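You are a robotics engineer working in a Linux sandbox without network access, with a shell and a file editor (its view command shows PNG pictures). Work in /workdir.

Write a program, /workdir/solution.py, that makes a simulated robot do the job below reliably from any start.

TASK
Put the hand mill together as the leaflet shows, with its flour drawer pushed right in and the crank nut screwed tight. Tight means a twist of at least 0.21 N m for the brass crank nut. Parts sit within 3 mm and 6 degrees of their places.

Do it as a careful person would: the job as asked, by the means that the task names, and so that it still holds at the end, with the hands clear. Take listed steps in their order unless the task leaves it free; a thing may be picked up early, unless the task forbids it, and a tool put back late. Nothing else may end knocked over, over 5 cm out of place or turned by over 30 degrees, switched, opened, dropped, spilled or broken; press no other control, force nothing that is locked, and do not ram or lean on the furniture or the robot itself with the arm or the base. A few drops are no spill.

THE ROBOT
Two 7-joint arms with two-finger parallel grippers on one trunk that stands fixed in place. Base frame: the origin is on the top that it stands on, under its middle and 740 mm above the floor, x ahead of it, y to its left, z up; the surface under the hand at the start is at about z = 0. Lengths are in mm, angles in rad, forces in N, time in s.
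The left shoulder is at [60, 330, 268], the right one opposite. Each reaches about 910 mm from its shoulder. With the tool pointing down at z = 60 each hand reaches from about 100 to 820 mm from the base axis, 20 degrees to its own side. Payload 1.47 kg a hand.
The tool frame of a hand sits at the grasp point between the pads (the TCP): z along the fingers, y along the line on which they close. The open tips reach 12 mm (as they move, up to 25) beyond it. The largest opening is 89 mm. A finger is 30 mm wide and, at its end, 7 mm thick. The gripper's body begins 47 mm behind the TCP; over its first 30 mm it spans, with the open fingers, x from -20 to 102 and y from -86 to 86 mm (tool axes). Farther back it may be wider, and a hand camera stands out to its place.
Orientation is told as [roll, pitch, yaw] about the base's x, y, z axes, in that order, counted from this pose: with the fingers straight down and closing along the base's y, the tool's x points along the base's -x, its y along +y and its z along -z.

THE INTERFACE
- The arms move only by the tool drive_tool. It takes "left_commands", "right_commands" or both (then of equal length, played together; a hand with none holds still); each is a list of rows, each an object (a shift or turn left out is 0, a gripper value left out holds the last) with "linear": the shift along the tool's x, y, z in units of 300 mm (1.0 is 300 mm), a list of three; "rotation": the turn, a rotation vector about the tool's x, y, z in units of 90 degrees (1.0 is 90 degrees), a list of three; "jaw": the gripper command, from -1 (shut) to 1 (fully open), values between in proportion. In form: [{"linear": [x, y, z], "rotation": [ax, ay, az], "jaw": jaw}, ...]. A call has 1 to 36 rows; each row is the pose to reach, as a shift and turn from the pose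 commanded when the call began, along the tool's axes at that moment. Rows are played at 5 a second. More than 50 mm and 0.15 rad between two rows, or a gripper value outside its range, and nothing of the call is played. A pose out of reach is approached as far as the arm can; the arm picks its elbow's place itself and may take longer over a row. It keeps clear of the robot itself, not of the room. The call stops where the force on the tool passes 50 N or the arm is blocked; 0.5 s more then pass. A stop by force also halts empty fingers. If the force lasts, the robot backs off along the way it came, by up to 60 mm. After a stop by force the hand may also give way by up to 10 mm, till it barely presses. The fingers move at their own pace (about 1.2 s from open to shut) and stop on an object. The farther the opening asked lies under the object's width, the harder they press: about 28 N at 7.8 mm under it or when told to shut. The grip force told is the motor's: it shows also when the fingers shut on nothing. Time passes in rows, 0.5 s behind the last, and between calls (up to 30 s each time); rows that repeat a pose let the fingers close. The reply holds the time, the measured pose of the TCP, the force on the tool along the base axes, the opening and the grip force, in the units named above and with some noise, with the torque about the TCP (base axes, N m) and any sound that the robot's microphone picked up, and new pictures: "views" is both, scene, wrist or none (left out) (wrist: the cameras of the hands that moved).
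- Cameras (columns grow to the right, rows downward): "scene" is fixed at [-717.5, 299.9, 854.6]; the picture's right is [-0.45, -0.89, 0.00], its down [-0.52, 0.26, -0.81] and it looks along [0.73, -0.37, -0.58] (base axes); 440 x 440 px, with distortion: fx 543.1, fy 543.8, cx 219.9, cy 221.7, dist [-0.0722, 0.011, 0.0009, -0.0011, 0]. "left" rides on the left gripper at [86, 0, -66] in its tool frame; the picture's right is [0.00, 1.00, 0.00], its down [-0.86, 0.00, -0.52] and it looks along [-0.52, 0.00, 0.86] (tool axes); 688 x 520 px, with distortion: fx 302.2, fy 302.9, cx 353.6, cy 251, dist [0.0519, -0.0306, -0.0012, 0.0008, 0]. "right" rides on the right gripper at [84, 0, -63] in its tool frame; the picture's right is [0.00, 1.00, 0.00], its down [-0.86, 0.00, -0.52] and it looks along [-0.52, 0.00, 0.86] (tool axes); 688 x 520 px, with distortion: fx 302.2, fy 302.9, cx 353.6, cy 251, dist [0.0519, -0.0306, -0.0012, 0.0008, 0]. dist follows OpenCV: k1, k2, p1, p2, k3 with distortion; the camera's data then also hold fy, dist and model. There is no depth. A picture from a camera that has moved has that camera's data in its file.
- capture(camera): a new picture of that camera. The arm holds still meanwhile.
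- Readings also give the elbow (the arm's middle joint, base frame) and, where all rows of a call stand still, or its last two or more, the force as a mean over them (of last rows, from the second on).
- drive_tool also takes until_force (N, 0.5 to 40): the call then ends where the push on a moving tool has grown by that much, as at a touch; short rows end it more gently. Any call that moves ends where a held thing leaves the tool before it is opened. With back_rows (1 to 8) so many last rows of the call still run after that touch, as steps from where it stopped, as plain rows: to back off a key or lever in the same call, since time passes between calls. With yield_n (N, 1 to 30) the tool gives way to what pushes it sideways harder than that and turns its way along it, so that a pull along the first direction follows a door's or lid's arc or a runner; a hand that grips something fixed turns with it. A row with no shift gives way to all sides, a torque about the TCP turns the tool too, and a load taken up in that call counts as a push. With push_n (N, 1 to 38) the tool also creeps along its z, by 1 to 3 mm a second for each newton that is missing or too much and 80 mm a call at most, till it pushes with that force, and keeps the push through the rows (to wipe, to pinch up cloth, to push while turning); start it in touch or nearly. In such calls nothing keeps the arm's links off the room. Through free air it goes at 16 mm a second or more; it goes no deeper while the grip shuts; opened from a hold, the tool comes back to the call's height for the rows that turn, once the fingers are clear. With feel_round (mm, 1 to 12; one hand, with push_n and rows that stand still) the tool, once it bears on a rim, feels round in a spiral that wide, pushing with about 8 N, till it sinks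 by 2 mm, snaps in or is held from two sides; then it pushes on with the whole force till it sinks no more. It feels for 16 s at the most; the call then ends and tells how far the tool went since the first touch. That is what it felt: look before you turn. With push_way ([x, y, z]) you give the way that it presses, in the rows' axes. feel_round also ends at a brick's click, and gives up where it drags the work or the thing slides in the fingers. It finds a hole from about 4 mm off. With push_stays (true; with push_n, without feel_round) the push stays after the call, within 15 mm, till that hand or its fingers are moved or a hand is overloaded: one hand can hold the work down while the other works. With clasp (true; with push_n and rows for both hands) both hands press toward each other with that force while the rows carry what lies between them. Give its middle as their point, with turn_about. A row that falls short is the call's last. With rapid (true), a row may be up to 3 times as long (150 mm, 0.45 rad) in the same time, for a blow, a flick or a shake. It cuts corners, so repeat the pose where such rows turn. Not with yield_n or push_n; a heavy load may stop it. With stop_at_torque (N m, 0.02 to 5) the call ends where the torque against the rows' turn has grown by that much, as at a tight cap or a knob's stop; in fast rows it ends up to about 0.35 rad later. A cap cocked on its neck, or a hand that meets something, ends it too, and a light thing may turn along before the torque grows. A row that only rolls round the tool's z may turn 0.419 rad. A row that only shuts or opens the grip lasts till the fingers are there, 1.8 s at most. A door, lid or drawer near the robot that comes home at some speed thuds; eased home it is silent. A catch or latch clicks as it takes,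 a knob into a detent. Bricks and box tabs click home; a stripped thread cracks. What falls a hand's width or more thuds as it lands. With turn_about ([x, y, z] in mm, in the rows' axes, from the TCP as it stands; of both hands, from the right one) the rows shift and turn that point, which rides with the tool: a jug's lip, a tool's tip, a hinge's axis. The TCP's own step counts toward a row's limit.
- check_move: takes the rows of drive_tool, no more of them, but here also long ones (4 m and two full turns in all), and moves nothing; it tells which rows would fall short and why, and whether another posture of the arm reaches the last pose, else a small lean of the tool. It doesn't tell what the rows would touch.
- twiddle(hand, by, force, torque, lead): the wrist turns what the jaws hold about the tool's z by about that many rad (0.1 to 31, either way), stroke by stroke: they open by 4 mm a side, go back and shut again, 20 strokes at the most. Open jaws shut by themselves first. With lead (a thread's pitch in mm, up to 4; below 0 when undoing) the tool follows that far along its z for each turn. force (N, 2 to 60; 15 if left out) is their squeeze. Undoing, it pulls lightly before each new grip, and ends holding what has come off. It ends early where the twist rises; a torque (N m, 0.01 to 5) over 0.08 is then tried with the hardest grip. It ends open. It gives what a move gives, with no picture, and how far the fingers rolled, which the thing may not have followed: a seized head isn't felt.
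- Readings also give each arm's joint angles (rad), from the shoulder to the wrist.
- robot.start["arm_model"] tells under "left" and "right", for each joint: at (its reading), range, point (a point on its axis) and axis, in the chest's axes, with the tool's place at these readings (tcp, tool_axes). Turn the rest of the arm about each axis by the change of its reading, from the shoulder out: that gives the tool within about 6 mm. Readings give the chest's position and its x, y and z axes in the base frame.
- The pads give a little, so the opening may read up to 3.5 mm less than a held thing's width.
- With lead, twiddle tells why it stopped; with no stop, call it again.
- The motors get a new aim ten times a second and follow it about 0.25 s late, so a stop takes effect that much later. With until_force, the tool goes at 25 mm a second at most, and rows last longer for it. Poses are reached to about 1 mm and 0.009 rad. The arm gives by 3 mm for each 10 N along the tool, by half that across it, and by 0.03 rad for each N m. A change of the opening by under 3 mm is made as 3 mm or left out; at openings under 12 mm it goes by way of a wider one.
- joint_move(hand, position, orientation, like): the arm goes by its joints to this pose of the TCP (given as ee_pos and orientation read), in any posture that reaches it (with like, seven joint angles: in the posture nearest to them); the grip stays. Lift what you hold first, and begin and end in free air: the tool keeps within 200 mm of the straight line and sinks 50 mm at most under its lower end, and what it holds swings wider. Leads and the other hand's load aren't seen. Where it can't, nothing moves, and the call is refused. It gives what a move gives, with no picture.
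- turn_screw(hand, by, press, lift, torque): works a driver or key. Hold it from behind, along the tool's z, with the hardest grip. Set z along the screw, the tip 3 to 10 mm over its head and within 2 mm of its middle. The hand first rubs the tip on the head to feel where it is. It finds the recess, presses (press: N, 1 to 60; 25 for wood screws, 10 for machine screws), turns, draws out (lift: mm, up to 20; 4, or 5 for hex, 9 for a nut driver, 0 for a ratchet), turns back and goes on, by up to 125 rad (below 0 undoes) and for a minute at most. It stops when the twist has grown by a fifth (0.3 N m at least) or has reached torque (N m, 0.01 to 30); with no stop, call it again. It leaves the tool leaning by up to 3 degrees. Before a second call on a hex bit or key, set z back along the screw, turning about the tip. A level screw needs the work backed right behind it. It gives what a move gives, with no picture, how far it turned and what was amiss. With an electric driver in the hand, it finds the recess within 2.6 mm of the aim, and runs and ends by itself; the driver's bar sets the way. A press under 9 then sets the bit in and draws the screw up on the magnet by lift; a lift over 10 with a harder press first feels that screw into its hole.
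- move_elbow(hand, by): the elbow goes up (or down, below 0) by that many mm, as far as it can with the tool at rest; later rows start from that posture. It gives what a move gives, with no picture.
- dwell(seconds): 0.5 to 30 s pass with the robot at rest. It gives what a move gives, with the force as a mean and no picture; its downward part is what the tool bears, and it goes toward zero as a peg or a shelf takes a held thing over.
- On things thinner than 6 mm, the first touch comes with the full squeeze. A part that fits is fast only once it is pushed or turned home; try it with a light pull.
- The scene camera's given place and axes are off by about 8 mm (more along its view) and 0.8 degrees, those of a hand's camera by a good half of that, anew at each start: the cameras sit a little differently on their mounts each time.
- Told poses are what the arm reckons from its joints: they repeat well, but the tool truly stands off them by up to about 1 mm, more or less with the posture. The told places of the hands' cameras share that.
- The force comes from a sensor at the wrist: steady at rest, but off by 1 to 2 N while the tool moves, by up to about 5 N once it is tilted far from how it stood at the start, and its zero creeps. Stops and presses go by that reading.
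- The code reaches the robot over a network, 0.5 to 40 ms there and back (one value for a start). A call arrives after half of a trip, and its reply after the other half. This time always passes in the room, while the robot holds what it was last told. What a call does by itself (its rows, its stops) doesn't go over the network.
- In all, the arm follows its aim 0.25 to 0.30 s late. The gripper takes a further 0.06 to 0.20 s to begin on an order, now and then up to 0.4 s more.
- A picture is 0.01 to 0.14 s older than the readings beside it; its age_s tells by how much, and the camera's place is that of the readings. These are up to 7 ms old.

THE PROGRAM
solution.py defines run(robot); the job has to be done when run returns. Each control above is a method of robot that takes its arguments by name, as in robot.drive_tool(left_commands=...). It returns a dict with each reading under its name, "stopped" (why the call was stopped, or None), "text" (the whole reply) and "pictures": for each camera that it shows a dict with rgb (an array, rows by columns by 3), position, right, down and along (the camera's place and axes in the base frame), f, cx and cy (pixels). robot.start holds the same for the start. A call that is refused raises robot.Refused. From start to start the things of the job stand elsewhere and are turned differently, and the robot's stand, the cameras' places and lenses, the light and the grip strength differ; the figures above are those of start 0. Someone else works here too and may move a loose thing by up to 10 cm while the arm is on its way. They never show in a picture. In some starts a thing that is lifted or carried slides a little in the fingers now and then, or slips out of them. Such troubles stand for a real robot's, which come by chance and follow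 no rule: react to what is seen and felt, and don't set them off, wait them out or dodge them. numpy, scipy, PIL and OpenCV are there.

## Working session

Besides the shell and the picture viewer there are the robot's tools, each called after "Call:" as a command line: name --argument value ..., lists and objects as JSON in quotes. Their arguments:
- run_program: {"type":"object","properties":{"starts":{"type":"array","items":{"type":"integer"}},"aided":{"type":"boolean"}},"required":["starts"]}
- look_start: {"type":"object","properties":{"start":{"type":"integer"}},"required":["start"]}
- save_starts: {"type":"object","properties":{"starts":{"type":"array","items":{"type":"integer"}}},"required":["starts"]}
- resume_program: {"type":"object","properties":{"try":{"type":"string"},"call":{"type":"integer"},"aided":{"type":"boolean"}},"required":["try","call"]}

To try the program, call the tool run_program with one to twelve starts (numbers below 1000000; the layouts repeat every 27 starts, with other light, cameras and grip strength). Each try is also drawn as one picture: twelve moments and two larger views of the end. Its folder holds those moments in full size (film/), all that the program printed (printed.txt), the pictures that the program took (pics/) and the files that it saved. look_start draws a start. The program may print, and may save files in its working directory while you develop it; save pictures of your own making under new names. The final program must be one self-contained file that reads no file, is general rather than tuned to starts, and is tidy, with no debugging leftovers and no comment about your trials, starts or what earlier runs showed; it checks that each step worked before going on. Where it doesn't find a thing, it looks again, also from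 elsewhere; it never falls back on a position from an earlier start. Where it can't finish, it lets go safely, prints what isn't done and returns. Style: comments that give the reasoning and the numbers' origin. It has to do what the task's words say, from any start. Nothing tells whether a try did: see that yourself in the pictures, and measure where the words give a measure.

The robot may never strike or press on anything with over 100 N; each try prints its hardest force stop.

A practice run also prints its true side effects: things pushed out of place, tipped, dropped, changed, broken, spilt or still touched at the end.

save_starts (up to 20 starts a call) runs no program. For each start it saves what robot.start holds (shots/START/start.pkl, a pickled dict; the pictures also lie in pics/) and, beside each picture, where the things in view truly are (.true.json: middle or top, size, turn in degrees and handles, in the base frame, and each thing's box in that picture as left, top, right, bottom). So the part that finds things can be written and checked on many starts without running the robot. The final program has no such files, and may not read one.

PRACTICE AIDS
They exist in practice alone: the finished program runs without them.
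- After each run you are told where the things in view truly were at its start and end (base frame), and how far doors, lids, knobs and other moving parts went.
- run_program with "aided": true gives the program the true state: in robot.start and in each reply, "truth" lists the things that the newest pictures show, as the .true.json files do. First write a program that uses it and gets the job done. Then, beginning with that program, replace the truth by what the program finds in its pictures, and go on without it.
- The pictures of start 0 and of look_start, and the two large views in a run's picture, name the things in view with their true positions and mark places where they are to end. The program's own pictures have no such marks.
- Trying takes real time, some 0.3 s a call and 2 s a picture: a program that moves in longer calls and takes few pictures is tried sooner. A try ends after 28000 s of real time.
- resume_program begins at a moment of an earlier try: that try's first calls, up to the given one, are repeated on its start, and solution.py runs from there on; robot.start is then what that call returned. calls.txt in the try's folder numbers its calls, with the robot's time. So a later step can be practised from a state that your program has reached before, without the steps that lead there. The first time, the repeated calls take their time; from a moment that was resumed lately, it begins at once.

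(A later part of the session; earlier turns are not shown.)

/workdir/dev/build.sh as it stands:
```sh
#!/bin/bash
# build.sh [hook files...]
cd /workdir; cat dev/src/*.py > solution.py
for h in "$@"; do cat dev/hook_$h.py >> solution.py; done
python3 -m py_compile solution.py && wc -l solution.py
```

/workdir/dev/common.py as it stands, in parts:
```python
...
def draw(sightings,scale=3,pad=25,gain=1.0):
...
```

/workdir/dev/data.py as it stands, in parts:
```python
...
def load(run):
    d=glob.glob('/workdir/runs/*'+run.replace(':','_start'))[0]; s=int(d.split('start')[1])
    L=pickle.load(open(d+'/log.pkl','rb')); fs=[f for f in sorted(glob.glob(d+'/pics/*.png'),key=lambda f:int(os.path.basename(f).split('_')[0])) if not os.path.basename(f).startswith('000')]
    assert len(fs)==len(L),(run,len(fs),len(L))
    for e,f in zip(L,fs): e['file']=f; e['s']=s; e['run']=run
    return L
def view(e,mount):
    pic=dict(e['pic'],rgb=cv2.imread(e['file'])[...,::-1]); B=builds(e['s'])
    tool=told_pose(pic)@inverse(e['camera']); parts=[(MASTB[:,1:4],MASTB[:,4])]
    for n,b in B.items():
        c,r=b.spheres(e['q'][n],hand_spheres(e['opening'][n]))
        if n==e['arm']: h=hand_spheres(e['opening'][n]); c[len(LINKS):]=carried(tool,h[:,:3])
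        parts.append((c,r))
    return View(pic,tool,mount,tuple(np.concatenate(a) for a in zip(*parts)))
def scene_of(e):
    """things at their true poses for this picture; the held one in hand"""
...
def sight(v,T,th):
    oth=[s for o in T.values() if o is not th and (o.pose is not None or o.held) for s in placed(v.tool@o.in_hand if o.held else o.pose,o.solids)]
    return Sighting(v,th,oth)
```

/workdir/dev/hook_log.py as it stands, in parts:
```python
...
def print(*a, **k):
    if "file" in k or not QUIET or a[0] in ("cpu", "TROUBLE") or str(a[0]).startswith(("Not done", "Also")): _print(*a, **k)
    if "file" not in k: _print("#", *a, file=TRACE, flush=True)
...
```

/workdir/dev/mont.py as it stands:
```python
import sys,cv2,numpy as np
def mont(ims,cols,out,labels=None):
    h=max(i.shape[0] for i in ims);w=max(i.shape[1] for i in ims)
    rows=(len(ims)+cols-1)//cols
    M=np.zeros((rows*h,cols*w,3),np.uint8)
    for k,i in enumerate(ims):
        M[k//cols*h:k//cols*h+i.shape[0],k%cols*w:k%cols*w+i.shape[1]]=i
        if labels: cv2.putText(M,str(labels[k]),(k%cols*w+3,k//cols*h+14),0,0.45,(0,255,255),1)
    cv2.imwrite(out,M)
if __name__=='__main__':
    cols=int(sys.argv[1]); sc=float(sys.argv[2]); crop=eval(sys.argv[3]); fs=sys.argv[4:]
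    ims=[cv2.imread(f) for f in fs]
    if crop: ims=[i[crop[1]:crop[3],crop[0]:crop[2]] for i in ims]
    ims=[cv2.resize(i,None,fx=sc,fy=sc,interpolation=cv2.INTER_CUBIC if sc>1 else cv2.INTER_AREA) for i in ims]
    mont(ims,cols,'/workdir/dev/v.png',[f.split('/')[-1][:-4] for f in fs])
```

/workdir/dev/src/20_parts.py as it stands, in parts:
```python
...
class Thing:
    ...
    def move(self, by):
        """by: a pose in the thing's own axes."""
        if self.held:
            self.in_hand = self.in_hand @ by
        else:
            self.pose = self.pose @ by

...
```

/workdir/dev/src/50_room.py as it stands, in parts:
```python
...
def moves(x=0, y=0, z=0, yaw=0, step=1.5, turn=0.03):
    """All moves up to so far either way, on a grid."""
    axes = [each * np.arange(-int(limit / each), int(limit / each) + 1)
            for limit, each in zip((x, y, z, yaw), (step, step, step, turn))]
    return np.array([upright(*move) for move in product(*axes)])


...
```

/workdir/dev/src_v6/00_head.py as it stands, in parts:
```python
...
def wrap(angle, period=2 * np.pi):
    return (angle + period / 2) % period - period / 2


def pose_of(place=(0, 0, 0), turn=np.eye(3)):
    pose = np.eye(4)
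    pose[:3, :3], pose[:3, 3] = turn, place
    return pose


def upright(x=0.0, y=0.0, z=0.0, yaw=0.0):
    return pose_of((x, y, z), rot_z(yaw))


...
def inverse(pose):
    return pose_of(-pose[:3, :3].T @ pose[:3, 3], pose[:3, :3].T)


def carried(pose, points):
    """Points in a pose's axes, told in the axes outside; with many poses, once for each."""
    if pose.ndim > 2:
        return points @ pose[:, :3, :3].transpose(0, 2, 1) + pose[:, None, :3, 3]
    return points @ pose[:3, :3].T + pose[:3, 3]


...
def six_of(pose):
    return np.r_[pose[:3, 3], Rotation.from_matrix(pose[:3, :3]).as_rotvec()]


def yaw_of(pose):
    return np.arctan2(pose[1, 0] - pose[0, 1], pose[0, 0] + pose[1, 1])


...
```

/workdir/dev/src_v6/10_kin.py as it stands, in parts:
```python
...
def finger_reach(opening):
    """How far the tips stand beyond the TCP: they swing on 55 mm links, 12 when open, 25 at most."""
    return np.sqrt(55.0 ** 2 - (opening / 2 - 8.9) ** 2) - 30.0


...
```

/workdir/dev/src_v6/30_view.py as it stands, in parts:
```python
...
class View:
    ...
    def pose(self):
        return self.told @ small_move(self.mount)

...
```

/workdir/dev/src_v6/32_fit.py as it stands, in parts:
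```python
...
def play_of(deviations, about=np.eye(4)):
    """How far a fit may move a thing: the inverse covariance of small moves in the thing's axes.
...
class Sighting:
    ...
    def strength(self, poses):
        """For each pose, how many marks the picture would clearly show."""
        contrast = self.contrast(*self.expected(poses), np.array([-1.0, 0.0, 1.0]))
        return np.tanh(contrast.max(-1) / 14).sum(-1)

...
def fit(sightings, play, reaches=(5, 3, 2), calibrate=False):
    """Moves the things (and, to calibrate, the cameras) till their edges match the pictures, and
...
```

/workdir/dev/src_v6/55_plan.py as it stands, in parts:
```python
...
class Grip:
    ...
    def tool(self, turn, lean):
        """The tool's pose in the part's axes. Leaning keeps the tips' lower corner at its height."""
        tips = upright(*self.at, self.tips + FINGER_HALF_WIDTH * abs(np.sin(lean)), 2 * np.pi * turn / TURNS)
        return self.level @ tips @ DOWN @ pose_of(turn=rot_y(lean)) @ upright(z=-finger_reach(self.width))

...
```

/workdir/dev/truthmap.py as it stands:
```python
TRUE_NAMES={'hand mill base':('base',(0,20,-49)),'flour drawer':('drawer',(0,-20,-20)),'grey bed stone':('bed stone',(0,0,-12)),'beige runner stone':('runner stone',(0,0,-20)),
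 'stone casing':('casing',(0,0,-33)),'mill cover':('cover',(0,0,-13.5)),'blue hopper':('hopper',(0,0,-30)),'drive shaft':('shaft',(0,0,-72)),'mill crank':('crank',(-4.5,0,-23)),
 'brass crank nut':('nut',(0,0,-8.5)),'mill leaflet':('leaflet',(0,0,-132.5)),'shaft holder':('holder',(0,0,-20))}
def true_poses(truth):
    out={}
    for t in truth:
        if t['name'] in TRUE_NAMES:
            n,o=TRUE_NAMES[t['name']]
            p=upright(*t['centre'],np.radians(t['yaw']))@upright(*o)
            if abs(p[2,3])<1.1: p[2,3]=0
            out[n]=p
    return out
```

```bash
cd /workdir/dev; cat sim.py; cat common.py tr.sh; ls; ls ../ ; ls ../tries 2>/dev/null | tail -5
```

```text
"""Offline run of the whole job with perfect sight and a kinematic robot: tests the planning only."""
from data import *
import common, traceback
G=common.__dict__
QUIET=True
_p=print
def pr(*a,**k):
    if not QUIET or a[0]=='TROUBLE' or str(a[0]).startswith(('Not','Also')): _p('   ',*a,**k)
G['print']=pr
SURVEYS={0:'019:0',1:'019:1',3:'019:3',4:'019:4',6:'019:6',8:'019:8',11:'019:11',12:'019:12',15:'019:15',2:'012:2',5:'012:5',7:'018:7',9:'012:9',10:'014:10',13:'018:13',16:'014:16',14:'020:14'}
try: SURVEYS.update(eval(open('/workdir/dev/surveys.txt').read()))
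except FileNotFoundError: pass
def table_of(s):
    f=f'/tmp/table{s}.npy'
    if os.path.exists(f): return np.load(f)
    if s not in SURVEYS: return None
    es=[x for x in load(SURVEYS[s]) if x['where']=='look_round'][:8]; t=seen_table([view(e,es[-1]['mount']*0) for e in es]); np.save(f,t); return t
class Fake:
    class Refused(Exception): pass
    def __init__(s,start):
        s.start=start; s.B={n:Build(n,start) for n in('left','right')}; s.n=0
        s.q={n:np.array(start[n+'_joint angles'])*s.B[n].signs for n in s.B}; s.w={n:88.8 for n in s.B}; s.carried=[]
    def reply(s,**k):
        r={'stopped':None}; s.n+=1
        for n,b in s.B.items():
            t=b.tool_at(s.q[n]); r.update({n+'_ee_pos':t[:3,3],n+'_orientation':Rotation.from_matrix((t@DOWN)[:3,:3]).as_euler('xyz'),n+'_joint angles':s.q[n]*b.signs,n+'_grip_width':s.w[n],n+'_contact_force':[0,0,0],n+'_moment':[0,0,0]})
        r.update(k); return r
    def joint_move(s,hand,position,orientation,like):
        s.q[hand]=np.array(like)*s.B[hand].signs; a=s.arm(hand)
        if a.load: s.carried.append((a.load.name,(s.B[hand].tool_at(s.q[hand])@a.load.in_hand)[:3,3]))
        return s.reply()
    def arm(s,n): return [a for a in s.job.room.arms if a.name==n][0]
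    def ik(s,n,goal):
        b=s.B[n]; q=s.q[n].copy()
        for _ in range(12):
            t=b.tool_at(q); e=six_of(inverse(t)@goal)*[1,1,1,200,200,200]
            if np.abs(e).max()<0.01: break
            J=np.array([six_of(inverse(t)@b.tool_at(q+1e-5*d))*[1,1,1,200,200,200]/1e-5 for d in np.eye(7)]).T
            W=np.diag(np.clip(b.room_to_limits(q)/0.15,0.02,1))
            q=np.clip(q+W@J.T@np.linalg.solve(J@W@J.T+np.eye(6),e),b.low,b.high)
        s.q[n]=q
    def drive_tool(s,**k):
        n='left' if 'left_commands' in k else 'right'; a=s.arm(n); rows=k[n+'_commands']; aim=a.aim; who=sys._getframe(3).f_code.co_name
        for row in rows:
            s.ik(n,aim@small_move(np.r_[np.array(row['linear'])*300,np.array(row['rotation'])*np.pi/2]))
            if 'jaw' in row: s.w[n]=(row['jaw']+1)/2*OPEN if row['jaw']>-1 or sys._getframe(4).f_code.co_name=='tighten' else a.hold.width
        if 'stop_at_torque' in k:
            c=s.job.things['crank']
            if k['stop_at_torque']>0.21: return s.reply(stopped='torque')
            c.pose=c.pose@upright(yaw=-np.linalg.norm(rows[-1]['rotation'])*np.pi/2)
        return s.reply()
    def twiddle(s,hand,by,**k): return s.reply(**{'fingers rolled':by})
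def truth_poses(s):
    TP=true_poses(list(truth_of(s).values()))
    if s in SURVEYS: TP={**true_poses(list([x for x in load(SURVEYS[s]) if x['where']=='look_round'][7]['all_truth'].values())),**TP}
    if 'holder' not in TP and 'shaft' in TP: TP['holder']=raised(TP['shaft'],-8)
    return TP
def setup(s,seed=None):
    st=pickle.load(open(f'/workdir/shots/{s}/start.pkl','rb')); rb=Fake(st); TP=truth_poses(s); tab=table_of(s)
    G['seen_table']=_seen
    if tab is None: tab=np.array([p[:2,3]+d for p in TP.values() for d in ((80,0),(-80,0),(0,80),(0,-80))])
    job=rb.job=Job(rb); room=job.room; first_table=room.table
    G['seen_table']=lambda v: np.r_[first_table,tab]
    def find(things,views,near=(),toppled=False):
        for t in things:
            if t.pose is None and t.name in TP: t.pose=TP[t.name]
    room.find=find; room.calibrate=lambda r:None; room.guesses=lambda *a:[]; room.chart=lambda *a:None
    room.measure=lambda *a,**k:1.0; room.sightings=lambda *a:[]
    job.find_crank_turn=lambda v:1
    return job,rb,TP
_seen=seen_table
G['calibrate_by_fingers']=lambda v:None
Arm.look=lambda self:None
if __name__=='__main__':
    args=[a for a in sys.argv[1:] if a!='-v']; QUIET='-v' not in sys.argv
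    for a in args:
        s,_,seed=a.partition('.'); s=int(s); t=time.time(); job,rb,TP=setup(s)
        if len(TP)<11: _p(s,'truth lacks',set(mill_things())-set(TP))
        if seed:
            rng=np.random.default_rng(int(seed)); persist=job.persist
            def persist2(step):
                th=job.things[step.name]
                if step.name!='shaft':
                    for _ in range(50):
                        p=upright(*rng.normal(0,55,2))@th.pose@upright(yaw=rng.uniform(-.5,.5)); pts=carried(p,outline_points(th.solids)); e=job.room.table_edges
                        feet=[drum(70,0,100,*a.shoulder[:2]) for a in job.room.arms]
                        if Solids(MAST+feet+job.room.standing_solids([th])).distance(pts).min()>10 and (pts[:,:2]@e[:,:2].T+e[:,2]).max()<0: th.pose=p; break
                persist(step)
            job.persist=persist2
        try: job.run()
        except Exception: traceback.print_exc()
        _p(a,'calls',rb.n,round(time.time()-t),'s',flush=True)
import sys,glob,pickle,json,time,os; sys.path.insert(0,'/workdir/dev')
exec(''.join(open(f).read() for f in sorted(glob.glob('/workdir/dev/src/*.py'))))
from mont import mont
np.set_printoptions(suppress=True,linewidth=200,precision=2)
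class FakeRobot:
    def __init__(s,start): s.start=start
def truth_of(s):
    T={}
    for c in ('scene','left','right'):
        for t in json.load(open(f'/workdir/shots/{s%27}/pics/000_{c}.true.json'))['things']: T[t['name']]=t
    return T
def tool_of(d,n): return pose_of(d[n+'_ee_pos'],Rotation.from_euler('xyz',d[n+'_orientation']).as_matrix())@DOWN
def view_of(d,mounts,n=None,bare=False):
    n=n or list(d['pictures'])[0]
    tool=tool_of(d,n); h=hand_spheres(d[n+'_grip_width'])
    if bare: h=h[:0]
    return View(d['pictures'][n],tool,mounts[n],(carried(tool,h[:,:3]),h[:,3]))
def draw(sightings,scale=3,pad=25,gain=1.0):
    v=sightings[0].view
    px=np.concatenate([s.expected(s.pose)[0] for s in sightings if len(s.edges)] or [np.array([[344,260.]])])
    x0,y0=np.maximum(px.min(0)-pad,0).astype(int); x1,y1=(px.max(0)+pad).astype(int)
    im=np.clip(v.smooth[y0:y1,x0:x1,::-1]*gain,0,255).astype(np.uint8)
    if scale>20: scale=scale/max(im.shape[:2])
    im=cv2.resize(im,None,fx=scale,fy=scale,interpolation=cv2.INTER_CUBIC)
    for s in sightings:
        if not len(s.edges): continue
        p,_=s.expected(s.pose)
        ok=(np.abs(s.misses()[0])<1)&(s.weight>0.1) if hasattr(s,'found') else np.zeros(len(p),bool)
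        for q,o in zip(p,ok):
            cv2.circle(im,tuple((((q-[x0,y0]+0.5)*scale-0.5)*16).round().astype(int)),20,(0,255,0) if o else (255,0,255),-1,cv2.LINE_AA,4)
    return im
def finger_fit(views):
    import copy
    v=copy.copy(views[0]); v.smooth=np.max([w.smooth for w in views],0); v.rgb=v.smooth; v.sight=np.full_like(v.sight,1e4)
    f=open_fingers(); s=Sighting(v,f)
    q=fit([s],{f:RIGID},reaches=(40,25,12,6,3),calibrate=True)
    return s,q
def rectify(v,pose,z,half,res=0.2,cx=0,cy=0,grid=10,gain=1):
    xs=np.arange(-half,half,res)
    P=grid_points(xs+cx,xs+cy,z).transpose(1,0,2)[::-1]
    im=np.clip(v.sample(v.smooth,v.project(carried(pose,P)))[...,::-1]*gain,0,255).astype(np.uint8).copy()
    for g in np.arange(-200,201,grid):
        i=int(round((g-cx+half)/res)); j=len(xs)-1-int(round((g-cy+half)/res))
        for gy in np.arange(-200,201,grid):
            jj=len(xs)-1-int(round((gy-cy+half)/res))
            cv2.circle(im,(i,jj),1,(0,0,255) if g and gy else (255,255,0),-1)
    return im
_init=Thing.__init__
def _init2(self,name,solids,edges,*a,**k):
    _init(self,name,solids,edges,*a,**k); self.groups=[len(e) for e in edges]
    self.edges=np.c_[self.edges,np.repeat(np.arange(len(edges)),self.groups)]
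Thing.__init__=_init2
exec(open('/workdir/dev/truthmap.py').read())
def dims(sightings,quiet=False):
    """per edge group: shift along out and along z that best explains the misses; applied"""
    th=sightings[0].thing; rows=[]
    for s in sightings:
        if not len(s.edges): continue
        m,J,_=s.misses(); rows.append(np.c_[s.edges[:,11],m,(J[:,:3]*s.edges[:,3:6]).sum(1),J[:,2],s.weight])
    rows=np.concatenate(rows); out=[]
    for g in range(len(th.groups)):
        r=rows[rows[:,0]==g]
        if len(r)<4: out.append((g,0,0,0,0,0,0)); continue
        x=np.zeros(2)
        for sc in (2,1,.7,.5):
            w=r[:,4]/(1+((r[:,1]+r[:,2:4]@x)/sc)**2)**2
            H=r[:,2:4].T*w@r[:,2:4]+np.eye(2)*0.3
            x=-np.linalg.solve(H,r[:,2:4].T*w@r[:,1])
        res=r[:,1]+r[:,2:4]@x
        k=th.edges[:,11]==g; th.edges[k,:3]+=th.edges[k,3:6]*x[0]+[0,0,x[1]]
        out.append((g,len(r),np.mean((np.abs(res)<1)&(r[:,4]>.1)),np.median(np.abs(res)),*np.sqrt(np.diag(np.linalg.inv(H)))*.5,0))
    return out
def report(th,orig,out):
    for g,n,ok,med,s1,s2,_ in out:
        k=np.flatnonzero(th.edges[:,11]==g)[0]; e=th.edges[k]; d=e[:3]-orig[k,:3]
        print(f'   {th.name} g{g} at {e[:3].round(2)} out {e[3:6].round(0)} d_out {d[:2]@e[3:5]:+.2f}±{s1:.2f} dz {d[2]:+.2f}±{s2:.2f} n={n} ok={ok:.2f} med={med:.2f}')
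#!/bin/bash
# tr.sh RUN:START [regex]  : comment lines, stops and push texts
d=$(ls -d /workdir/runs/*${1/:/_start}); grep -E "${2:-^#|stopped|TEXT|Error|Trouble}" $d/trace.txt | sed -E "s/right joints allow[^|]*//; s/left joints allow[^|]*//; s/ +/ /g; s/the commanded pose[^{]*//; s/play<straight<//; s/\{'until_force': [0-9.]+\}//" | cut -c1-${3:-210}
build.sh
bundle.pkl
bundle.py
col.npy
common.py
data.py
ddata.py
e1.py
e2.py
e3.py
e4.py
ed.py
evid.py
hook_aid.py
hook_body.py
hook_drop.py
hook_log.py
hook_meet.py
hook_survey.py
k0.py
kin0.py
lay.py
lay.txt
lay0.png
lay1.png
lg.py
mont.py
p0.txt
p1.txt
plot.py
rect.py
scenes0.png
scenes1.png
scenes2.png
sim.py
sph.py
sph2.py
src
src_v1
src_v2
src_v3
src_v4
src_v5
src_v6
t_24.py
t_8.py
t_a.py
t_b.py
t_body.py
t_cal.py
t_cam.py
t_col.py
t_col2.py
t_d.py
t_d1.py
t_d2.py
t_d3.py
t_d4.py
t_dr.py
t_f.py
t_fing.py
t_h.py
t_hunt.py
t_hunt2.py
t_hunt3.py
t_meet.py
t_nut.py
t_p2.py
t_p3.py
t_p4.py
t_path.py
t_path2.py
t_plan.py
t_pr.py
t_prep.py
t_s1.py
t_sh.py
t_sh2.py
t_stud.py
t_top.py
t_und.py
t_wall.py
t_x.py
t_z.py
tr.sh
tri.py
truthmap.py
v.png
v2.png
xlib.py
__pycache__
dev
pics
runs
shots
solution.py
start0
```

```bash
cd /workdir/dev; cat data.py; ls ../runs | tr '\n' ' ' | cut -c1-3000; echo; cat t_hunt3.py; sed -n 1,30p t_hunt.py | cut -c1-220; cat mont.py
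```

```text
from common import *
class FakeRoom: pass
_B={}
def builds(s):
    if s not in _B:
        st=pickle.load(open(f'/workdir/shots/{s%27}/start.pkl','rb')); _B[s]={n:Build(n,st) for n in('left','right')}
    return _B[s]
MASTB=np.array(beads(0, (0, 0, 25), (0, 0, 85), 60, 2) + beads(0, (-5, 0, 110), (-170, 0, 750), 30, 22))
def load(run):
    d=glob.glob('/workdir/runs/*'+run.replace(':','_start'))[0]; s=int(d.split('start')[1])
    L=pickle.load(open(d+'/log.pkl','rb')); fs=[f for f in sorted(glob.glob(d+'/pics/*.png'),key=lambda f:int(os.path.basename(f).split('_')[0])) if not os.path.basename(f).startswith('000')]
    assert len(fs)==len(L),(run,len(fs),len(L))
    for e,f in zip(L,fs): e['file']=f; e['s']=s; e['run']=run
    return L
def view(e,mount):
    pic=dict(e['pic'],rgb=cv2.imread(e['file'])[...,::-1]); B=builds(e['s'])
    tool=told_pose(pic)@inverse(e['camera']); parts=[(MASTB[:,1:4],MASTB[:,4])]
    for n,b in B.items():
        c,r=b.spheres(e['q'][n],hand_spheres(e['opening'][n]))
        if n==e['arm']: h=hand_spheres(e['opening'][n]); c[len(LINKS):]=carried(tool,h[:,:3])
        parts.append((c,r))
    return View(pic,tool,mount,tuple(np.concatenate(a) for a in zip(*parts)))
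def scene_of(e):
    """things at their true poses for this picture; the held one in hand"""
    T=mill_things(); TP=true_poses([t for t in e['all_truth'].values() if t['tilt']<3])
    for n,p in TP.items(): T[n].pose=p
    if e['load']:
        n,ih=e['load']; th=T[n]; ih=ih.copy(); now=true_poses(e['truth']).get(n)
        if now is not None: ih=upright(z=(inverse(e['tool'])@now)[2,3]-ih[2,3])@ih
        th.in_hand=ih; th.pose=None
    return T
def sight(v,T,th):
    oth=[s for o in T.values() if o is not th and (o.pose is not None or o.held) for s in placed(v.tool@o.in_hand if o.held else o.pose,o.solids)]
    return Sighting(v,th,oth)
002_start1 004_start4 005_start4 006_start4 007_start14 008_start21 009_start9 010_start9 011_start16 012_start2 012_start3 012_start5 012_start9 013_start9 014_start10 014_start16 015_start16 015_start9 016_start9 017_start9 018_start13 018_start2 018_start7 019_start0 019_start1 019_start11 019_start12 019_start15 019_start3 019_start4 019_start6 019_start8 020_start14 020_start2 021_start17 021_start18 021_start19 021_start20 021_start22 021_start23 022_start17 022_start18 022_start19 022_start22 022_start23 022_start24 023_start3 024_start3 024_start6 025_start3 026_start3 027_start3 028_start1 028_start11 028_start4 028_start8 029_start25 029_start26 

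from t_hunt2 import *
only=sys.argv[1].split(',') if len(sys.argv)>1 else None
_pl=Hunt.places
def pl(self):
    t=time.time(); P=_pl(self); print('   places',[(p-C).round() for p in P],round(time.time()-t,1),end=''); return P
Hunt.places=pl
for r,n,es,t,T in list(cases(RUNS,'close'))+list(cases(RUNS+['024:3','024:6'],'dropped')):
    if only and n not in only: continue
    th=T[n]; vs=[view(e,e['mount']) for e in es]; R=room_of(T); th.fallen=True; C=np.array(t['centre'])
    print(r,'close' if 'close' in es[0] else 'far',n,t['tilt'],end=''); t0=time.time(); sh=R.locate_fallen(th,vs)
    print(' ->',round(sh,2),th.pose is not None and (tilt_deg(th.pose),(centre_of(th,th.pose)-C).round(1)),round(time.time()-t0,1),'s')
from t_und import *
def cases(runs,key):
    for r in runs:
        L=load(r)
        for n in dict.fromkeys(e[key] for e in L if key in e):
            es=[e for e in L if e.get(key)==n]
            t=[t for k,t in es[-1]['all_truth'].items() if TRUE_NAMES.get(k,('',))[0]==n]
            if not t or t[0]['centre'][2]<0: continue
            T=mill_things(); TP=true_poses([x for x in es[-1]['all_truth'].values() if x['tilt']<3 and x['centre'][2]>0])
            for k,p in TP.items():
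                if k!=n: T[k].pose=p
            yield r,n,es,t[0],T
def tilt_deg(p): return round(np.degrees(np.arccos(np.clip(p[2,2],-1,1))))
def centre_of(th,pose): return carried(pose,-np.array([v[1] for v in TRUE_NAMES.values() if v[0]==th.name][0],float))
RUNS=['028:1','028:4','028:8','028:11']
if __name__=='__main__':
    ims=[]; rng=np.random.default_rng(0)
    for r,n,es,t,T in cases(RUNS,'close'):
        th=T[n]; vs=[view(e,e['mount']) for e in es]; known=[x for x in T.values() if x.pose is not None]
        t0=time.time(); O=Outlines(th,vs,known,np.array(t['centre'])+rng.normal(0,4,3)); B=O.best()
        print(r,n,t['tilt'],round(time.time()-t0,1),'s',[(round(float(s),2),tilt_deg(p)) for s,p in B],(centre_of(th,B[0][1])-t['centre']).round(1))
        ims.append(np.hstack([cv2.resize(np.clip(128+c.evidence*36,0,255).astype(np.uint8),(90,90)) for c in O.cutouts]))
    ims+=[ims[0]*0]*(-len(ims)%3)
    cv2.imwrite('v.png',np.vstack([np.hstack(ims[i:i+3]) for i in range(0,len(ims),3)]))
import sys,cv2,numpy as np
def mont(ims,cols,out,labels=None):
    h=max(i.shape[0] for i in ims);w=max(i.shape[1] for i in ims)
    rows=(len(ims)+cols-1)//cols
    M=np.zeros((rows*h,cols*w,3),np.uint8)
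    for k,i in enumerate(ims):
        M[k//cols*h:k//cols*h+i.shape[0],k%cols*w:k%cols*w+i.shape[1]]=i
        if labels: cv2.putText(M,str(labels[k]),(k%cols*w+3,k//cols*h+14),0,0.45,(0,255,255),1)
    cv2.imwrite(out,M)
if __name__=='__main__':
    cols=int(sys.argv[1]); sc=float(sys.argv[2]); crop=eval(sys.argv[3]); fs=sys.argv[4:]
    ims=[cv2.imread(f) for f in fs]
    if crop: ims=[i[crop[1]:crop[3],crop[0]:crop[2]] for i in ims]
    ims=[cv2.resize(i,None,fx=sc,fy=sc,interpolation=cv2.INTER_CUBIC if sc>1 else cv2.INTER_AREA) for i in ims]
    mont(ims,cols,'/workdir/dev/v.png',[f.split('/')[-1][:-4] for f in fs])
```

```bash
cd /workdir/dev; cat > t_sh3.py <<'E'
from data import *
ims=[]
for r in ['019:0','019:1','019:3','019:4','019:6','019:8','019:11','019:12','019:15','020:14','020:2','022:17','022:18','022:19','022:22','022:23','022:24']:
    try: L=load(r)
    except Exception as x: print(r,x); continue
    es=[e for e in L if e['load'] and e['load'][0]=='shaft'][:2]
    for e in es:
        T=scene_of(e); th=T['shaft']; th.fallen=True; v=view(e,e['mount']); ih=th.in_hand=e['load'][1].copy()
        t=[t for t in e['truth'] if t['name']=='drive shaft']
        pads=inverse(ih)@upright(z=finger_reach(14.2)-6); play={th:play_of([2.5,.3,5,.004,.06,.1],pads)}
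        for srch in (np.array([pose_of(-s*ih[:3,2]*[1,0,1]) for s in np.arange(-5,20,.5)]),):
            s=sight(v,T,th); srch=pads@srch@inverse(pads); th.move(srch[s.strength(s.pose@srch).argmax()]); fit([s],play,(3,))
        s=sight(v,T,th); srch=moves(yaw=.8); st=s.strength(s.pose@srch); 
        sh=fit([s],play,(3,2)); P=v.tool@th.in_hand
        print(r,e['where'],len(s.edges),round(sh,2),six_of(inverse(ih)@th.in_hand).round(2),'best yaw',round(yaw_of(srch[st.argmax()]),2),t and ((carried(P,np.array([0,0,72.]))-t[0]['centre']).round(1),t[0]['tilt'],round(wrap(yaw_of(P)-np.radians(t[0]['yaw']),np.pi/2),2)))
        if len(ims)<8: ims.append(draw([s],scale=400,pad=20))
mont(ims,8,'v.png')
E
python3 t_sh3.py
```

```text
Traceback (most recent call last):
  File "/workdir/dev/t_sh3.py", line 12, in <module>
    s=sight(v,T,th); srch=pads@srch@inverse(pads); th.move(srch[s.strength(s.pose@srch).argmax()]); fit([s],play,(3,))
  File "/workdir/dev/data.py", line 34, in sight
    return Sighting(v,th,oth)
  File "<string>", line 690, in __init__
  File "<string>", line 393, in edges_from
ValueError: all the input array dimensions except for the concatenation axis must match exactly, but along dimension 1, the array at index 0 has size 12 and the array at index 1 has size 11
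```

```bash
cd /workdir/dev; sed -i "s/th.fallen=True; v=view/th.fallen=True; th.edges=th.edges[:,:11]; v=view/" t_sh3.py; python3 t_sh3.py
```

```text
022:18 pick 66 0.47 [ 1.17 -0.57 -1.05 -0.01 -0.02  0.02] best yaw -0.57 (array([-2.1,  0.3, -0.9]), 0, np.float64(0.02))
022:18 take_aim 67 0.55 [ 1.23 -0.43 -1.41 -0.02 -0.02  0.  ] best yaw -0.78 (array([-2.9,  0.3, -1.6]), 0, np.float64(0.0))
022:19 pick 65 0.46 [-0.7   0.46 -0.03  0.    0.01 -0.  ] best yaw -0.06 (array([-0.2, -1.7,  0.1]), 0, np.float64(0.0))
022:19 take_aim 66 0.59 [-0.09  0.07 -0.16 -0.   -0.   -0.01] best yaw 0.03 (array([-0.7, -1.9, -1.3]), 0, np.float64(-0.01))
022:22 pick 65 0.46 [-0.33  0.98 -1.27  0.01  0.    0.  ] best yaw -0.03 (array([-2.6,  0.7, -1.4]), 0, np.float64(-0.0))
022:22 take_aim 65 0.63 [ 0.1  -0.89  0.05 -0.01 -0.    0.01] best yaw -0.09 (array([-2.3,  0.4, -0.9]), 0, np.float64(0.01))
022:23 pick 67 0.66 [-0.39 -0.41 -4.28 -0.01 -0.01 -0.17] best yaw -0.09 (array([-2.2,  1.7, -4.7]), 0, np.float64(-0.17))
022:23 take_aim 65 0.78 [ 0.64 -0.63 -0.07 -0.   -0.01 -0.04] best yaw -0.06 (array([-0.9, -0.1, -1.3]), 0, np.float64(-0.04))
022:24 [Errno 2] No such file or directory: '/workdir/runs/022_start24/log.pkl'
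```

View /workdir/dev/v.png

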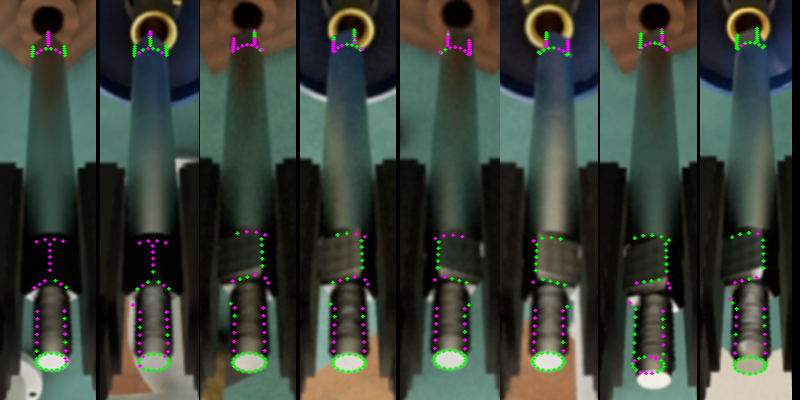

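```bash
cd /workdir/runs/029_start26; cut -c1-150 printed.txt | head -70; ls pics | grep png | tr '\n' ' ' | cut -c1-1500
```

```text
plan drawer (np.float64(1.6), 'right', np.float64(0.0), array([ 0.98108155, -0.40686449,  0.14346884,  2.80609795,  0.08397568,
        0.74037696,  1.79441887])) False
apron 0.5642779953246233
pushed -0.20810929123725908
drawer sits [ 7.75240996e-01 -6.95946830e+01  1.53261805e+01 -4.53427953e-04
  9.33926919e-05  8.21572279e-04]
plan bed stone (np.float64(1.5), 'right', np.float64(0.0), array([-0.24186414,  0.10679425, -0.11825021,  2.28248464,  0.01838752,
        0.75313831, -0.07635825])) False
bed stone short 0.4 [1.3 0.7 0.4]
bed stone sits [-4.39180135e-01 -2.56467455e-01  6.25720702e+01 -7.61741700e-05
 -1.54054697e-03  1.56587895e+00]
plan runner stone (np.float64(1.2), 'right', np.float64(0.0), array([-0.01190464, -0.15482534,  0.01254812,  2.58452486,  0.00296201,
        0.71188332, -0.38179125])) False
runner stone short 2.4 [ 2.3  1.3 -3.1]
runner stone sits [-4.61046014e-01 -7.05532763e-02  8.67384007e+01 -6.96208205e-04
 -3.42004991e-03  2.33641020e+00]
plan casing (np.float64(0.6), 'right', np.float64(0.0), array([ 0.73873869,  0.09107495,  0.17237544,  2.30334035, -0.02292105,
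        0.74865078,  0.53450775])) False
casing short 4.7 [ 2.4 -0.3 -0.2]
casing short 3.7 [2.4 0.6 0.2]
casing short 6.5 [ 1.6  0.6 -0.2]
casing short 0.7 [ 2.5  0.4 -0.7]
casing sits [ 3.71402728e+00  4.28706399e-01  6.35685416e+01 -2.37247272e-04
 -2.51121665e-03 -3.89009509e-01]
plan cover (np.float64(1.4), 'right', np.float64(0.2), array([ 1.02115261, -0.07959833,  0.30523807,  2.47945606,  0.24105931,
        0.8732012 ,  0.7635825 ])) False
cover short 1.1 [-1.2  2.1  0.8]
cover sits [ 7.18764475e-01 -6.40123695e-02  1.21306707e+02 -4.00915298e-03
 -3.12476505e-03  1.57708412e+00]
plan hopper (np.float64(0.6), 'right', np.float64(0.0), array([ 0.21514594,  0.16310838, -0.11218831,  2.16550359,  0.02500422,
        0.81414421, -0.305433  ])) False
hopper short -0.2 [0.  0.6 0.4]
hopper sits [-2.51986611e-01 -1.08935969e+00  1.34099078e+02 -2.44417603e-03
 -1.07955973e-03  4.00340747e-01]
plan shaft (np.float64(0.9), 'right', np.float64(0.0), array([ 0.04875358,  0.6996551 ,  0.00430802,  1.14634326, -0.00288263,
        1.29559995,  0.49632862])) False
shaft short 11.3 [0.5 0.3 0.1]
shaft short 10.9 [ 0.9 -0.1  0.2]
shaft short 12.2 [ 0.4 -0.1  0.2]
shaft short 11.7 [ 1.2 -0.1  0.3]
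shaft short 12.9 [ 0.7 -0.3  0.2]
shaft short 11.7 [1.7 0.3 0.2]
shaft short 12.0 [0.8 0.2 0.2]
shaft short 11.6 [ 1.6  0.3 -0.3]
TROUBLE shaft the shaft does not go in
shaft short 12.1 [0.3 0.6 0.3]
shaft short 12.1 [0.6 0.9 0.5]
shaft short 11.6 [0.2 0.8 0.3]
shaft short 11.8 [0.6 1.3 0. ]
shaft short 11.6 [0.  1.3 0.2]
shaft short 11.6 [0.3 1.2 0.4]
shaft short 11.4 [0.4 1.3 0.2]
shaft short 11.2 [0.9 1.7 0. ]
TROUBLE shaft the shaft does not go in
shaft short 8.9 [-0.2  0.8  0.2]
shaft short -2.3 [0.1 0.9 0.3]
shaft sits [-1.00217583e+00 -1.42465014e+00  1.10002618e+02 -1.61773504e-03
  5.56537456e-03 -2.37715367e+00]
plan crank (np.float64(1.8), 'right', np.float64(0.0), array([ 1.32353989,  0.29550618, -0.06876709,  2.02406018,  0.02729956,
        0.82287073,  1.25991113])) False
crank short 0.7 [0.  1.  0.4]
TROUBLE crank the crank is not seen on its seat
plan nut (np.float64(1.3), 'right', np.float64(0.0), array([-0.06418872,  0.14064553, -0.106694  ,  2.23847367,  0.02159405,
        0.76337928,  0.99265725])) False
nut short -0.2 [-0.2  1.  -0.2]
to go 0.1578686868656689
crank to turn 5.300563206950177
crank to turn 2.0128298573293604
crank to turn 0.012470443562106137
crank to turn 3.2419193396408166
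000_left.png 000_right.png 000_scene.png 004_right.png 007_right.png 009_right.png 012_right.png 013_left.png 015_left.png 018_left.png 020_left.png 030_right.png 036_right.png 043_right.png 056_right.png 065_right.png 068_right.png 075_right.png 086_right.png 090_right.png 093_right.png 096_right.png 102_right.png 108_right.png 111_right.png 114_right.png 119_right.png 125_right.png 132_right.png 138_right.png 141_right.png 143_right.png 148_right.png 151_right.png 155_right.png 158_right.png 164_right.png 172_right.png 175_right.png 179_right.png 183_right.png 189_right.png 195_right.png 198_right.png 201_right.png 205_right.png 210_right.png 218_right.png 223_right.png 226_right.png 228_right.png 233_right.png 236_right.png 238_right.png 243_right.png 246_right.png 248_right.png 253_right.png 256_right.png 260_right.png 263_right.png 265_right.png 267_right.png 269_right.png 274_right.png 277_right.png 279_right.png 284_right.png 287_right.png 289_right.png 294_right.png 297_right.png 299_right.png 303_right.png 307_right.png 311_right.png 313_right.png 315_right.png 317_right.png 319_right.png 324_right.png 327_right.png 330_right.png 333_right.png 339_right.png 347_right.png 350_right.png 353_right.png 357_right.png 359_right.png 361_right.png 364_right.png 367_right.png 372_right.png 381_right.png 384_right.png 395_right.png 397_right.png 405_right.png 407_right.png 416_right.png 427_right.png 442_right.png 444_right.png 452_right.png 
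```

```bash
cd /workdir/dev; ./build.sh log
```

```text
2623 solution.py
```

Call:
run_program --starts '[25,26]' --aided true

```text
start 25: the program ran to its end; ended at 850 s after 419 calls; force stops 0; side effects: none; picture: runs/030_start25/film.png
truly, at the start (base frame, mm): hand mill base middle [290.0, -206.0, 49.0], turned 106.0 degrees; flour drawer middle [30.0, -196.0, 20.0], turned 35.0 degrees; grey bed stone middle [315.0, -419.0, 12.0], turned -143.0 degrees; beige runner stone middle [443.0, -316.0, 20.0], turned -65.0 degrees; stone casing middle [193.0, 67.0, 33.0], turned 139.0 degrees; mill cover middle [154.0, -62.0, 14.0], turned -20.0 degrees; blue hopper middle [535.0, -513.0, 30.0], turned 179.0 degrees; drive shaft middle [649.0, -348.0, 80.0], turned -37.0 degrees; mill crank middle [111.0, 136.0, 23.0], turned 37.0 degrees; brass crank nut middle [505.0, -362.0, 9.0], turned 9.0 degrees; mill leaflet middle [573.0, -12.0, 133.0], turned -51.0 degrees; shaft holder middle [649.0, -348.0, 20.0], turned -37.0 degrees
truly, at the end (base frame, mm): hand mill base middle [290.0, -206.0, 49.0], turned 106.0 degrees; beige runner stone middle [270.0, -211.0, 106.0], turned 19.0 degrees; stone casing middle [270.0, -211.0, 95.0], turned 64.0 degrees; mill cover middle [270.0, -211.0, 135.0], turned 58.0 degrees; blue hopper middle [270.0, -210.0, 164.0], turned 171.0 degrees; mill crank middle [268.0, -207.0, 251.0], turned 106.0 degrees; brass crank nut middle [270.0, -211.0, 248.0], turned 82.0 degrees
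TROUBLE drawer the drawer slipped out of the fingers
TROUBLE ->  drawer [ 168. -117.    0.] err (array([-0.7, -0.9,  0. ]), 'tilt', 0, 0) call 40
TROUBLE casing the left arm could not follow its way
TROUBLE cover the cover slipped out of the fingers
TROUBLE ->  cover [395.  -9.   0.] err (array([-0.3, -0.8, -0.5]), 'tilt', 0, 0) call 216
cpu 59 calls 419 pics 84 MB 481

start 26: the program ran to its end; ended at 971 s after 496 calls; force stops 0; side effects: none; picture: runs/030_start26/film.png
truly, at the start (base frame, mm): hand mill base middle [441.0, -127.0, 49.0], turned -36.0 degrees; flour drawer middle [192.0, -63.0, 20.0], turned 48.0 degrees; grey bed stone middle [483.0, -489.0, 12.0], turned 73.0 degrees; beige runner stone middle [427.0, -330.0, 20.0], turned 45.0 degrees; stone casing middle [333.0, 20.0, 33.0], turned -7.0 degrees; mill cover middle [116.0, 27.0, 14.0], turned -51.0 degrees; blue hopper middle [537.0, -280.0, 30.0], turned 53.0 degrees; drive shaft middle [717.0, -296.0, 80.0], turned -70.0 degrees; mill crank middle [222.0, 159.0, 23.0], turned -1.0 degrees; brass crank nut middle [517.0, -408.0, 9.0], turned -120.0 degrees; mill leaflet middle [629.0, 32.0, 133.0], turned -43.0 degrees
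truly, at the end (base frame, mm): hand mill base middle [441.0, -127.0, 49.0], turned -36.0 degrees; flour drawer middle [424.0, -152.0, 35.0], turned -36.0 degrees; grey bed stone middle [453.0, -111.0, 74.0], turned 53.0 degrees; beige runner stone middle [453.0, -112.0, 106.0], turned 150.0 degrees; stone casing middle [453.0, -111.0, 95.0], turned -29.0 degrees; mill cover middle [452.0, -111.0, 135.0], turned 3.0 degrees; blue hopper middle [452.0, -111.0, 164.0], turned 131.0 degrees; drive shaft middle [453.0, -112.0, 182.0], turned 57.0 degrees; mill crank middle [457.0, -115.0, 251.0], turned -33.0 degrees; brass crank nut middle [453.0, -112.0, 248.0], turned -8.0 degrees
TROUBLE casing the casing slipped out of the fingers
TROUBLE ->  casing [340.  15.   0.] err (array([-2. , -0.2,  0. ]), 'tilt', 0, 0) call 113
TROUBLE hopper the hopper slipped out of the fingers
TROUBLE ->  hopper [ 555. -261.   17.] err (array([-0.6,  1.2,  1. ]), 'tilt', 60, 59) call 216
TROUBLE hopper the fingers met something on their way down to the hopper
TROUBLE ->  hopper [ 555. -252.   17.] err (array([-0.9,  0.7,  0.5]), 'tilt', 60, 60) call 240
TROUBLE hopper the fingers met something on their way down to the hopper
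TROUBLE ->  hopper [ 555. -252.   17.] err (array([-1. ,  0.8,  0.3]), 'tilt', 60, 60) call 265
TROUBLE hopper the fingers met something on their way down to the hopper
TROUBLE ->  hopper [ 555. -246.   17.] err (array([-1.5,  1.3,  0.6]), 'tilt', 60, 60) call 290
TROUBLE hopper the fingers met something on their way down to the hopper
TROUBLE ->  hopper [ 555. -246.   16.] err (array([-0.8,  0.5,  0.2]), 'tilt', 60, 60) call 314
cpu 88 calls 496 pics 127 MB 477
```

```bash
cd /workdir/dev; grep -n -B6 "could not follow" ../runs/030_start25/trace.txt | cut -c1-330 | head -12; grep -E "sits|short|m fit_part|m measure_stud" ../runs/030_start2[56]/trace.txt | cut -d: -f2 | cut -c1-120
```

```text
236-188 t=331.3 l play<straight<lower<lower_home 36 {'until_force': 5.0} aim [ 269.2 -212.1  133.1] off [0.1 0.4 0.2] [-3. -1. -4.] F [-0.3 -0.2 -0.6] M [ 0.02 -0.06  0.  ] w 83.6  
237-189 t=336.8 l play<straight<lower<lower_home 25 {'until_force': 5.0} aim [ 269.2 -212.1  103.5] off [ 0.   0.  -4.1] [-1. -1. -4.] F [-0.1 -0.5  0.6] M [ 0.02 -0.09  0.  ] w 83.6 stopped in row 25 (left hand): touch 
238-#   m measure_held casing 0.62 [-0.2  0.1  0.2] [-0. -0.  0.]
239-# casing short -0.2 [-0.1 -0.5  0.6]
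240-191 t=337.7 l play<grip<let_go<fit_part 1  aim [ 269.  -212.4  107.6] off [-0.1  0.   0.1] [0. 0. 0.] F [-0.1 -0.3  0.3] M [ 0.04 -0.03  0.  ] w 88.8  
241-192 t=339.6 l play<straight<go<let_go 7  aim [ 269.  -212.4  189.6] off [ 0.6  0.8 13.8] [0. 0. 0.] F [-0.1 -0.2  0.2] M [ 0.03 -0.02  0.  ] w 88.8  {'left hand out of reach, approached as far as the arm can': 'row 7 (row 7: the arm would meet the other arm; short by 14.0 mm and 0.0 rad)'}
242:# TROUBLE casing the left arm could not follow its way
# drawer sits [ -0.57 -70.62  14.95   0.    -0.     0.  ]
# bed stone short 22.5 [ 0.4  0.4 -1.9]
# bed stone short 12.9 [ 0.8  0.5 -3. ]
# bed stone short 2.3 [-0.2  0.   0. ]
#   m fit_part bed stone 0.89 [ 0.4 -5.1  0.3] [ 0.   -0.    0.03]
# bed stone sits [ 0.35 -0.33 62.31 -0.    0.    0.03]
# runner stone short 1.2 [ 0.3  0.4 -2.2]
#   m fit_part runner stone 0.85 [ 2.1 -0.1  0.6] [ 0. -0.  0.]
# runner stone sits [ 0.18 -0.7  86.65 -0.    0.   -1.56]
# casing short 7.2 [ 0.1  0.5 -0.2]
# casing short 5.5 [ 2.1 -1.1  0.6]
# casing short 7.3 [ 2.  -1.3  1. ]
# casing short 3.9 [ 1.3 -0.2  1. ]
# casing short 3.8 [0.9 0.1 1.1]
# casing short -0.2 [-0.1 -0.5  0.6]
192 t=339.6 l play<straight<go<let_go 7  aim [ 269.  -212.4  189.6] off [ 0.6  0.8 13.8] [0. 0. 0.] F [-0.1 -0.2  0.2] M
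194 t=341.1 l play<rise<recover<_recover2 3 {'until_force'
# cover short -0.3 [-0.1 -0.3  0.5]
#   m fit_part cover 0.92 [0.  0.1 0.2] [ 0. -0.  0.]
# cover sits [  0.06   0.37 121.18   0.     0.01  -2.35]
# hopper short 0.9 [ 0.6  0.4 -0.2]
#   m fit_part hopper 0.94 [2.1 0.9 0.9] [-0.  0. -0.]
# hopper sits [  0.56  -1.51 134.94  -0.     0.    -1.96]
# shaft short -0.7 [-0.4  0.   1.8]
#   m fit_part shaft 0.94 [ 0.7 -1.6  0. ] [ 0. -0.  0.]
# shaft sits [  1.12  -2.3  110.     0.    -0.     0.  ]
#   m measure_stud shaft 1.0 [0.4 0.2 0. ] [-0.  0. -0.]
# crank short 1.0 [-0.3 -0.1  0. ]
#   m fit_part crank 0.56 [-0.8 -0.2  1.4] [-0.03  0.02 -0.01]
# crank sits [  0.84  -2.09 229.42  -0.     0.04  -1.58]
#   m measure_stud shaft 1.0 [-1.  -0.3  0. ] [0. 0. 0.]
# nut short 0.7 [-0.2  0.4  0. ]
# drawer sits [  0.49 -69.35  15.25  -0.     0.    -0.  ]
# bed stone short 10.3 [ 2.7  1.4 -2.5]
# bed stone short 0.0 [ 2.1  1.2 -0.4]
#   m fit_part bed stone 0.97 [-1.6 -0.3  0.6] [0.   0.   0.01]
# bed stone sits [-0.23 -0.49 62.6   0.   -0.    0.01]
# runner stone short 7.2 [ 2.5  1.  -3.4]
# runner stone short -0.1 [ 1.1  0.3 -2. ]
#   m fit_part runner stone 0.82 [-1.7  1.   0.1] [-0. -0. -0.]
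# runner stone sits [-0.6  -0.49 86.11 -0.   -0.    1.18]
# casing short 5.3 [ 2.5 -0.8 -0.1]
# casing short 4.2 [2.3 1.2 0.7]
# casing short 6.1 [ 2.1  0.6 -0.5]
# casing short 3.2 [1.6 1.7 0.2]
# casing short 4.3 [ 2.6  1.8 -0.9]
# casing short 5.4 [ 1.7  0.6 -0.3]
# casing short 4.2 [1.  1.5 0.8]
# casing short 4.6 [ 1.1  0.7 -0.6]
# casing short 0.2 [ 0.2  0.8 -0.9]
#   m fit_part casing 0.8 [-1.9  0.6 -0.1] [0. 0. 0.]
# casing sits [-0.25 -0.45 61.89  0.   -0.    0.39]
# cover short 0.7 [-0.5  0.3  1.1]
#   m fit_part cover 0.95 [-1.1  0.5  0.2] [-0.  0. -0.]
# cover sits [ -0.25  -0.65 121.23  -0.    -0.     1.57]
# hopper short -0.2 [-0.2  0.8  0.4]
#   m fit_part hopper 0.99 [ 1.4 -0.   0.4] [-0. -0. -0.]
# hopper sits [ -0.79  -1.17 134.35   0.    -0.    -2.36]
# shaft short -3.2 [-1.2  0.6  1.4]
#   m fit_part shaft 0.88 [-0.7  0.4  0. ] [-0.  0. -0.]
# shaft sits [ -0.64  -1.78 110.01  -0.01  -0.     1.18]
#   m measure_stud shaft 1.0 [-0. -0.  0.] [0. 0. 0.]
# crank short -0.7 [-0.3  0.9  0.6]
#   m fit_part crank 0.69 [ 1.3  0.4 -0.2] [ 0. -0.  0.]
# crank sits [ -1.82  -2.04 227.84   0.    -0.01  -1.96]
#   m measure_stud shaft 1.0 [ 0.1 -0.2  0. ] [0. 0. 0.]
# nut short 0.3 [ 0.   1.3 -0.2]
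```

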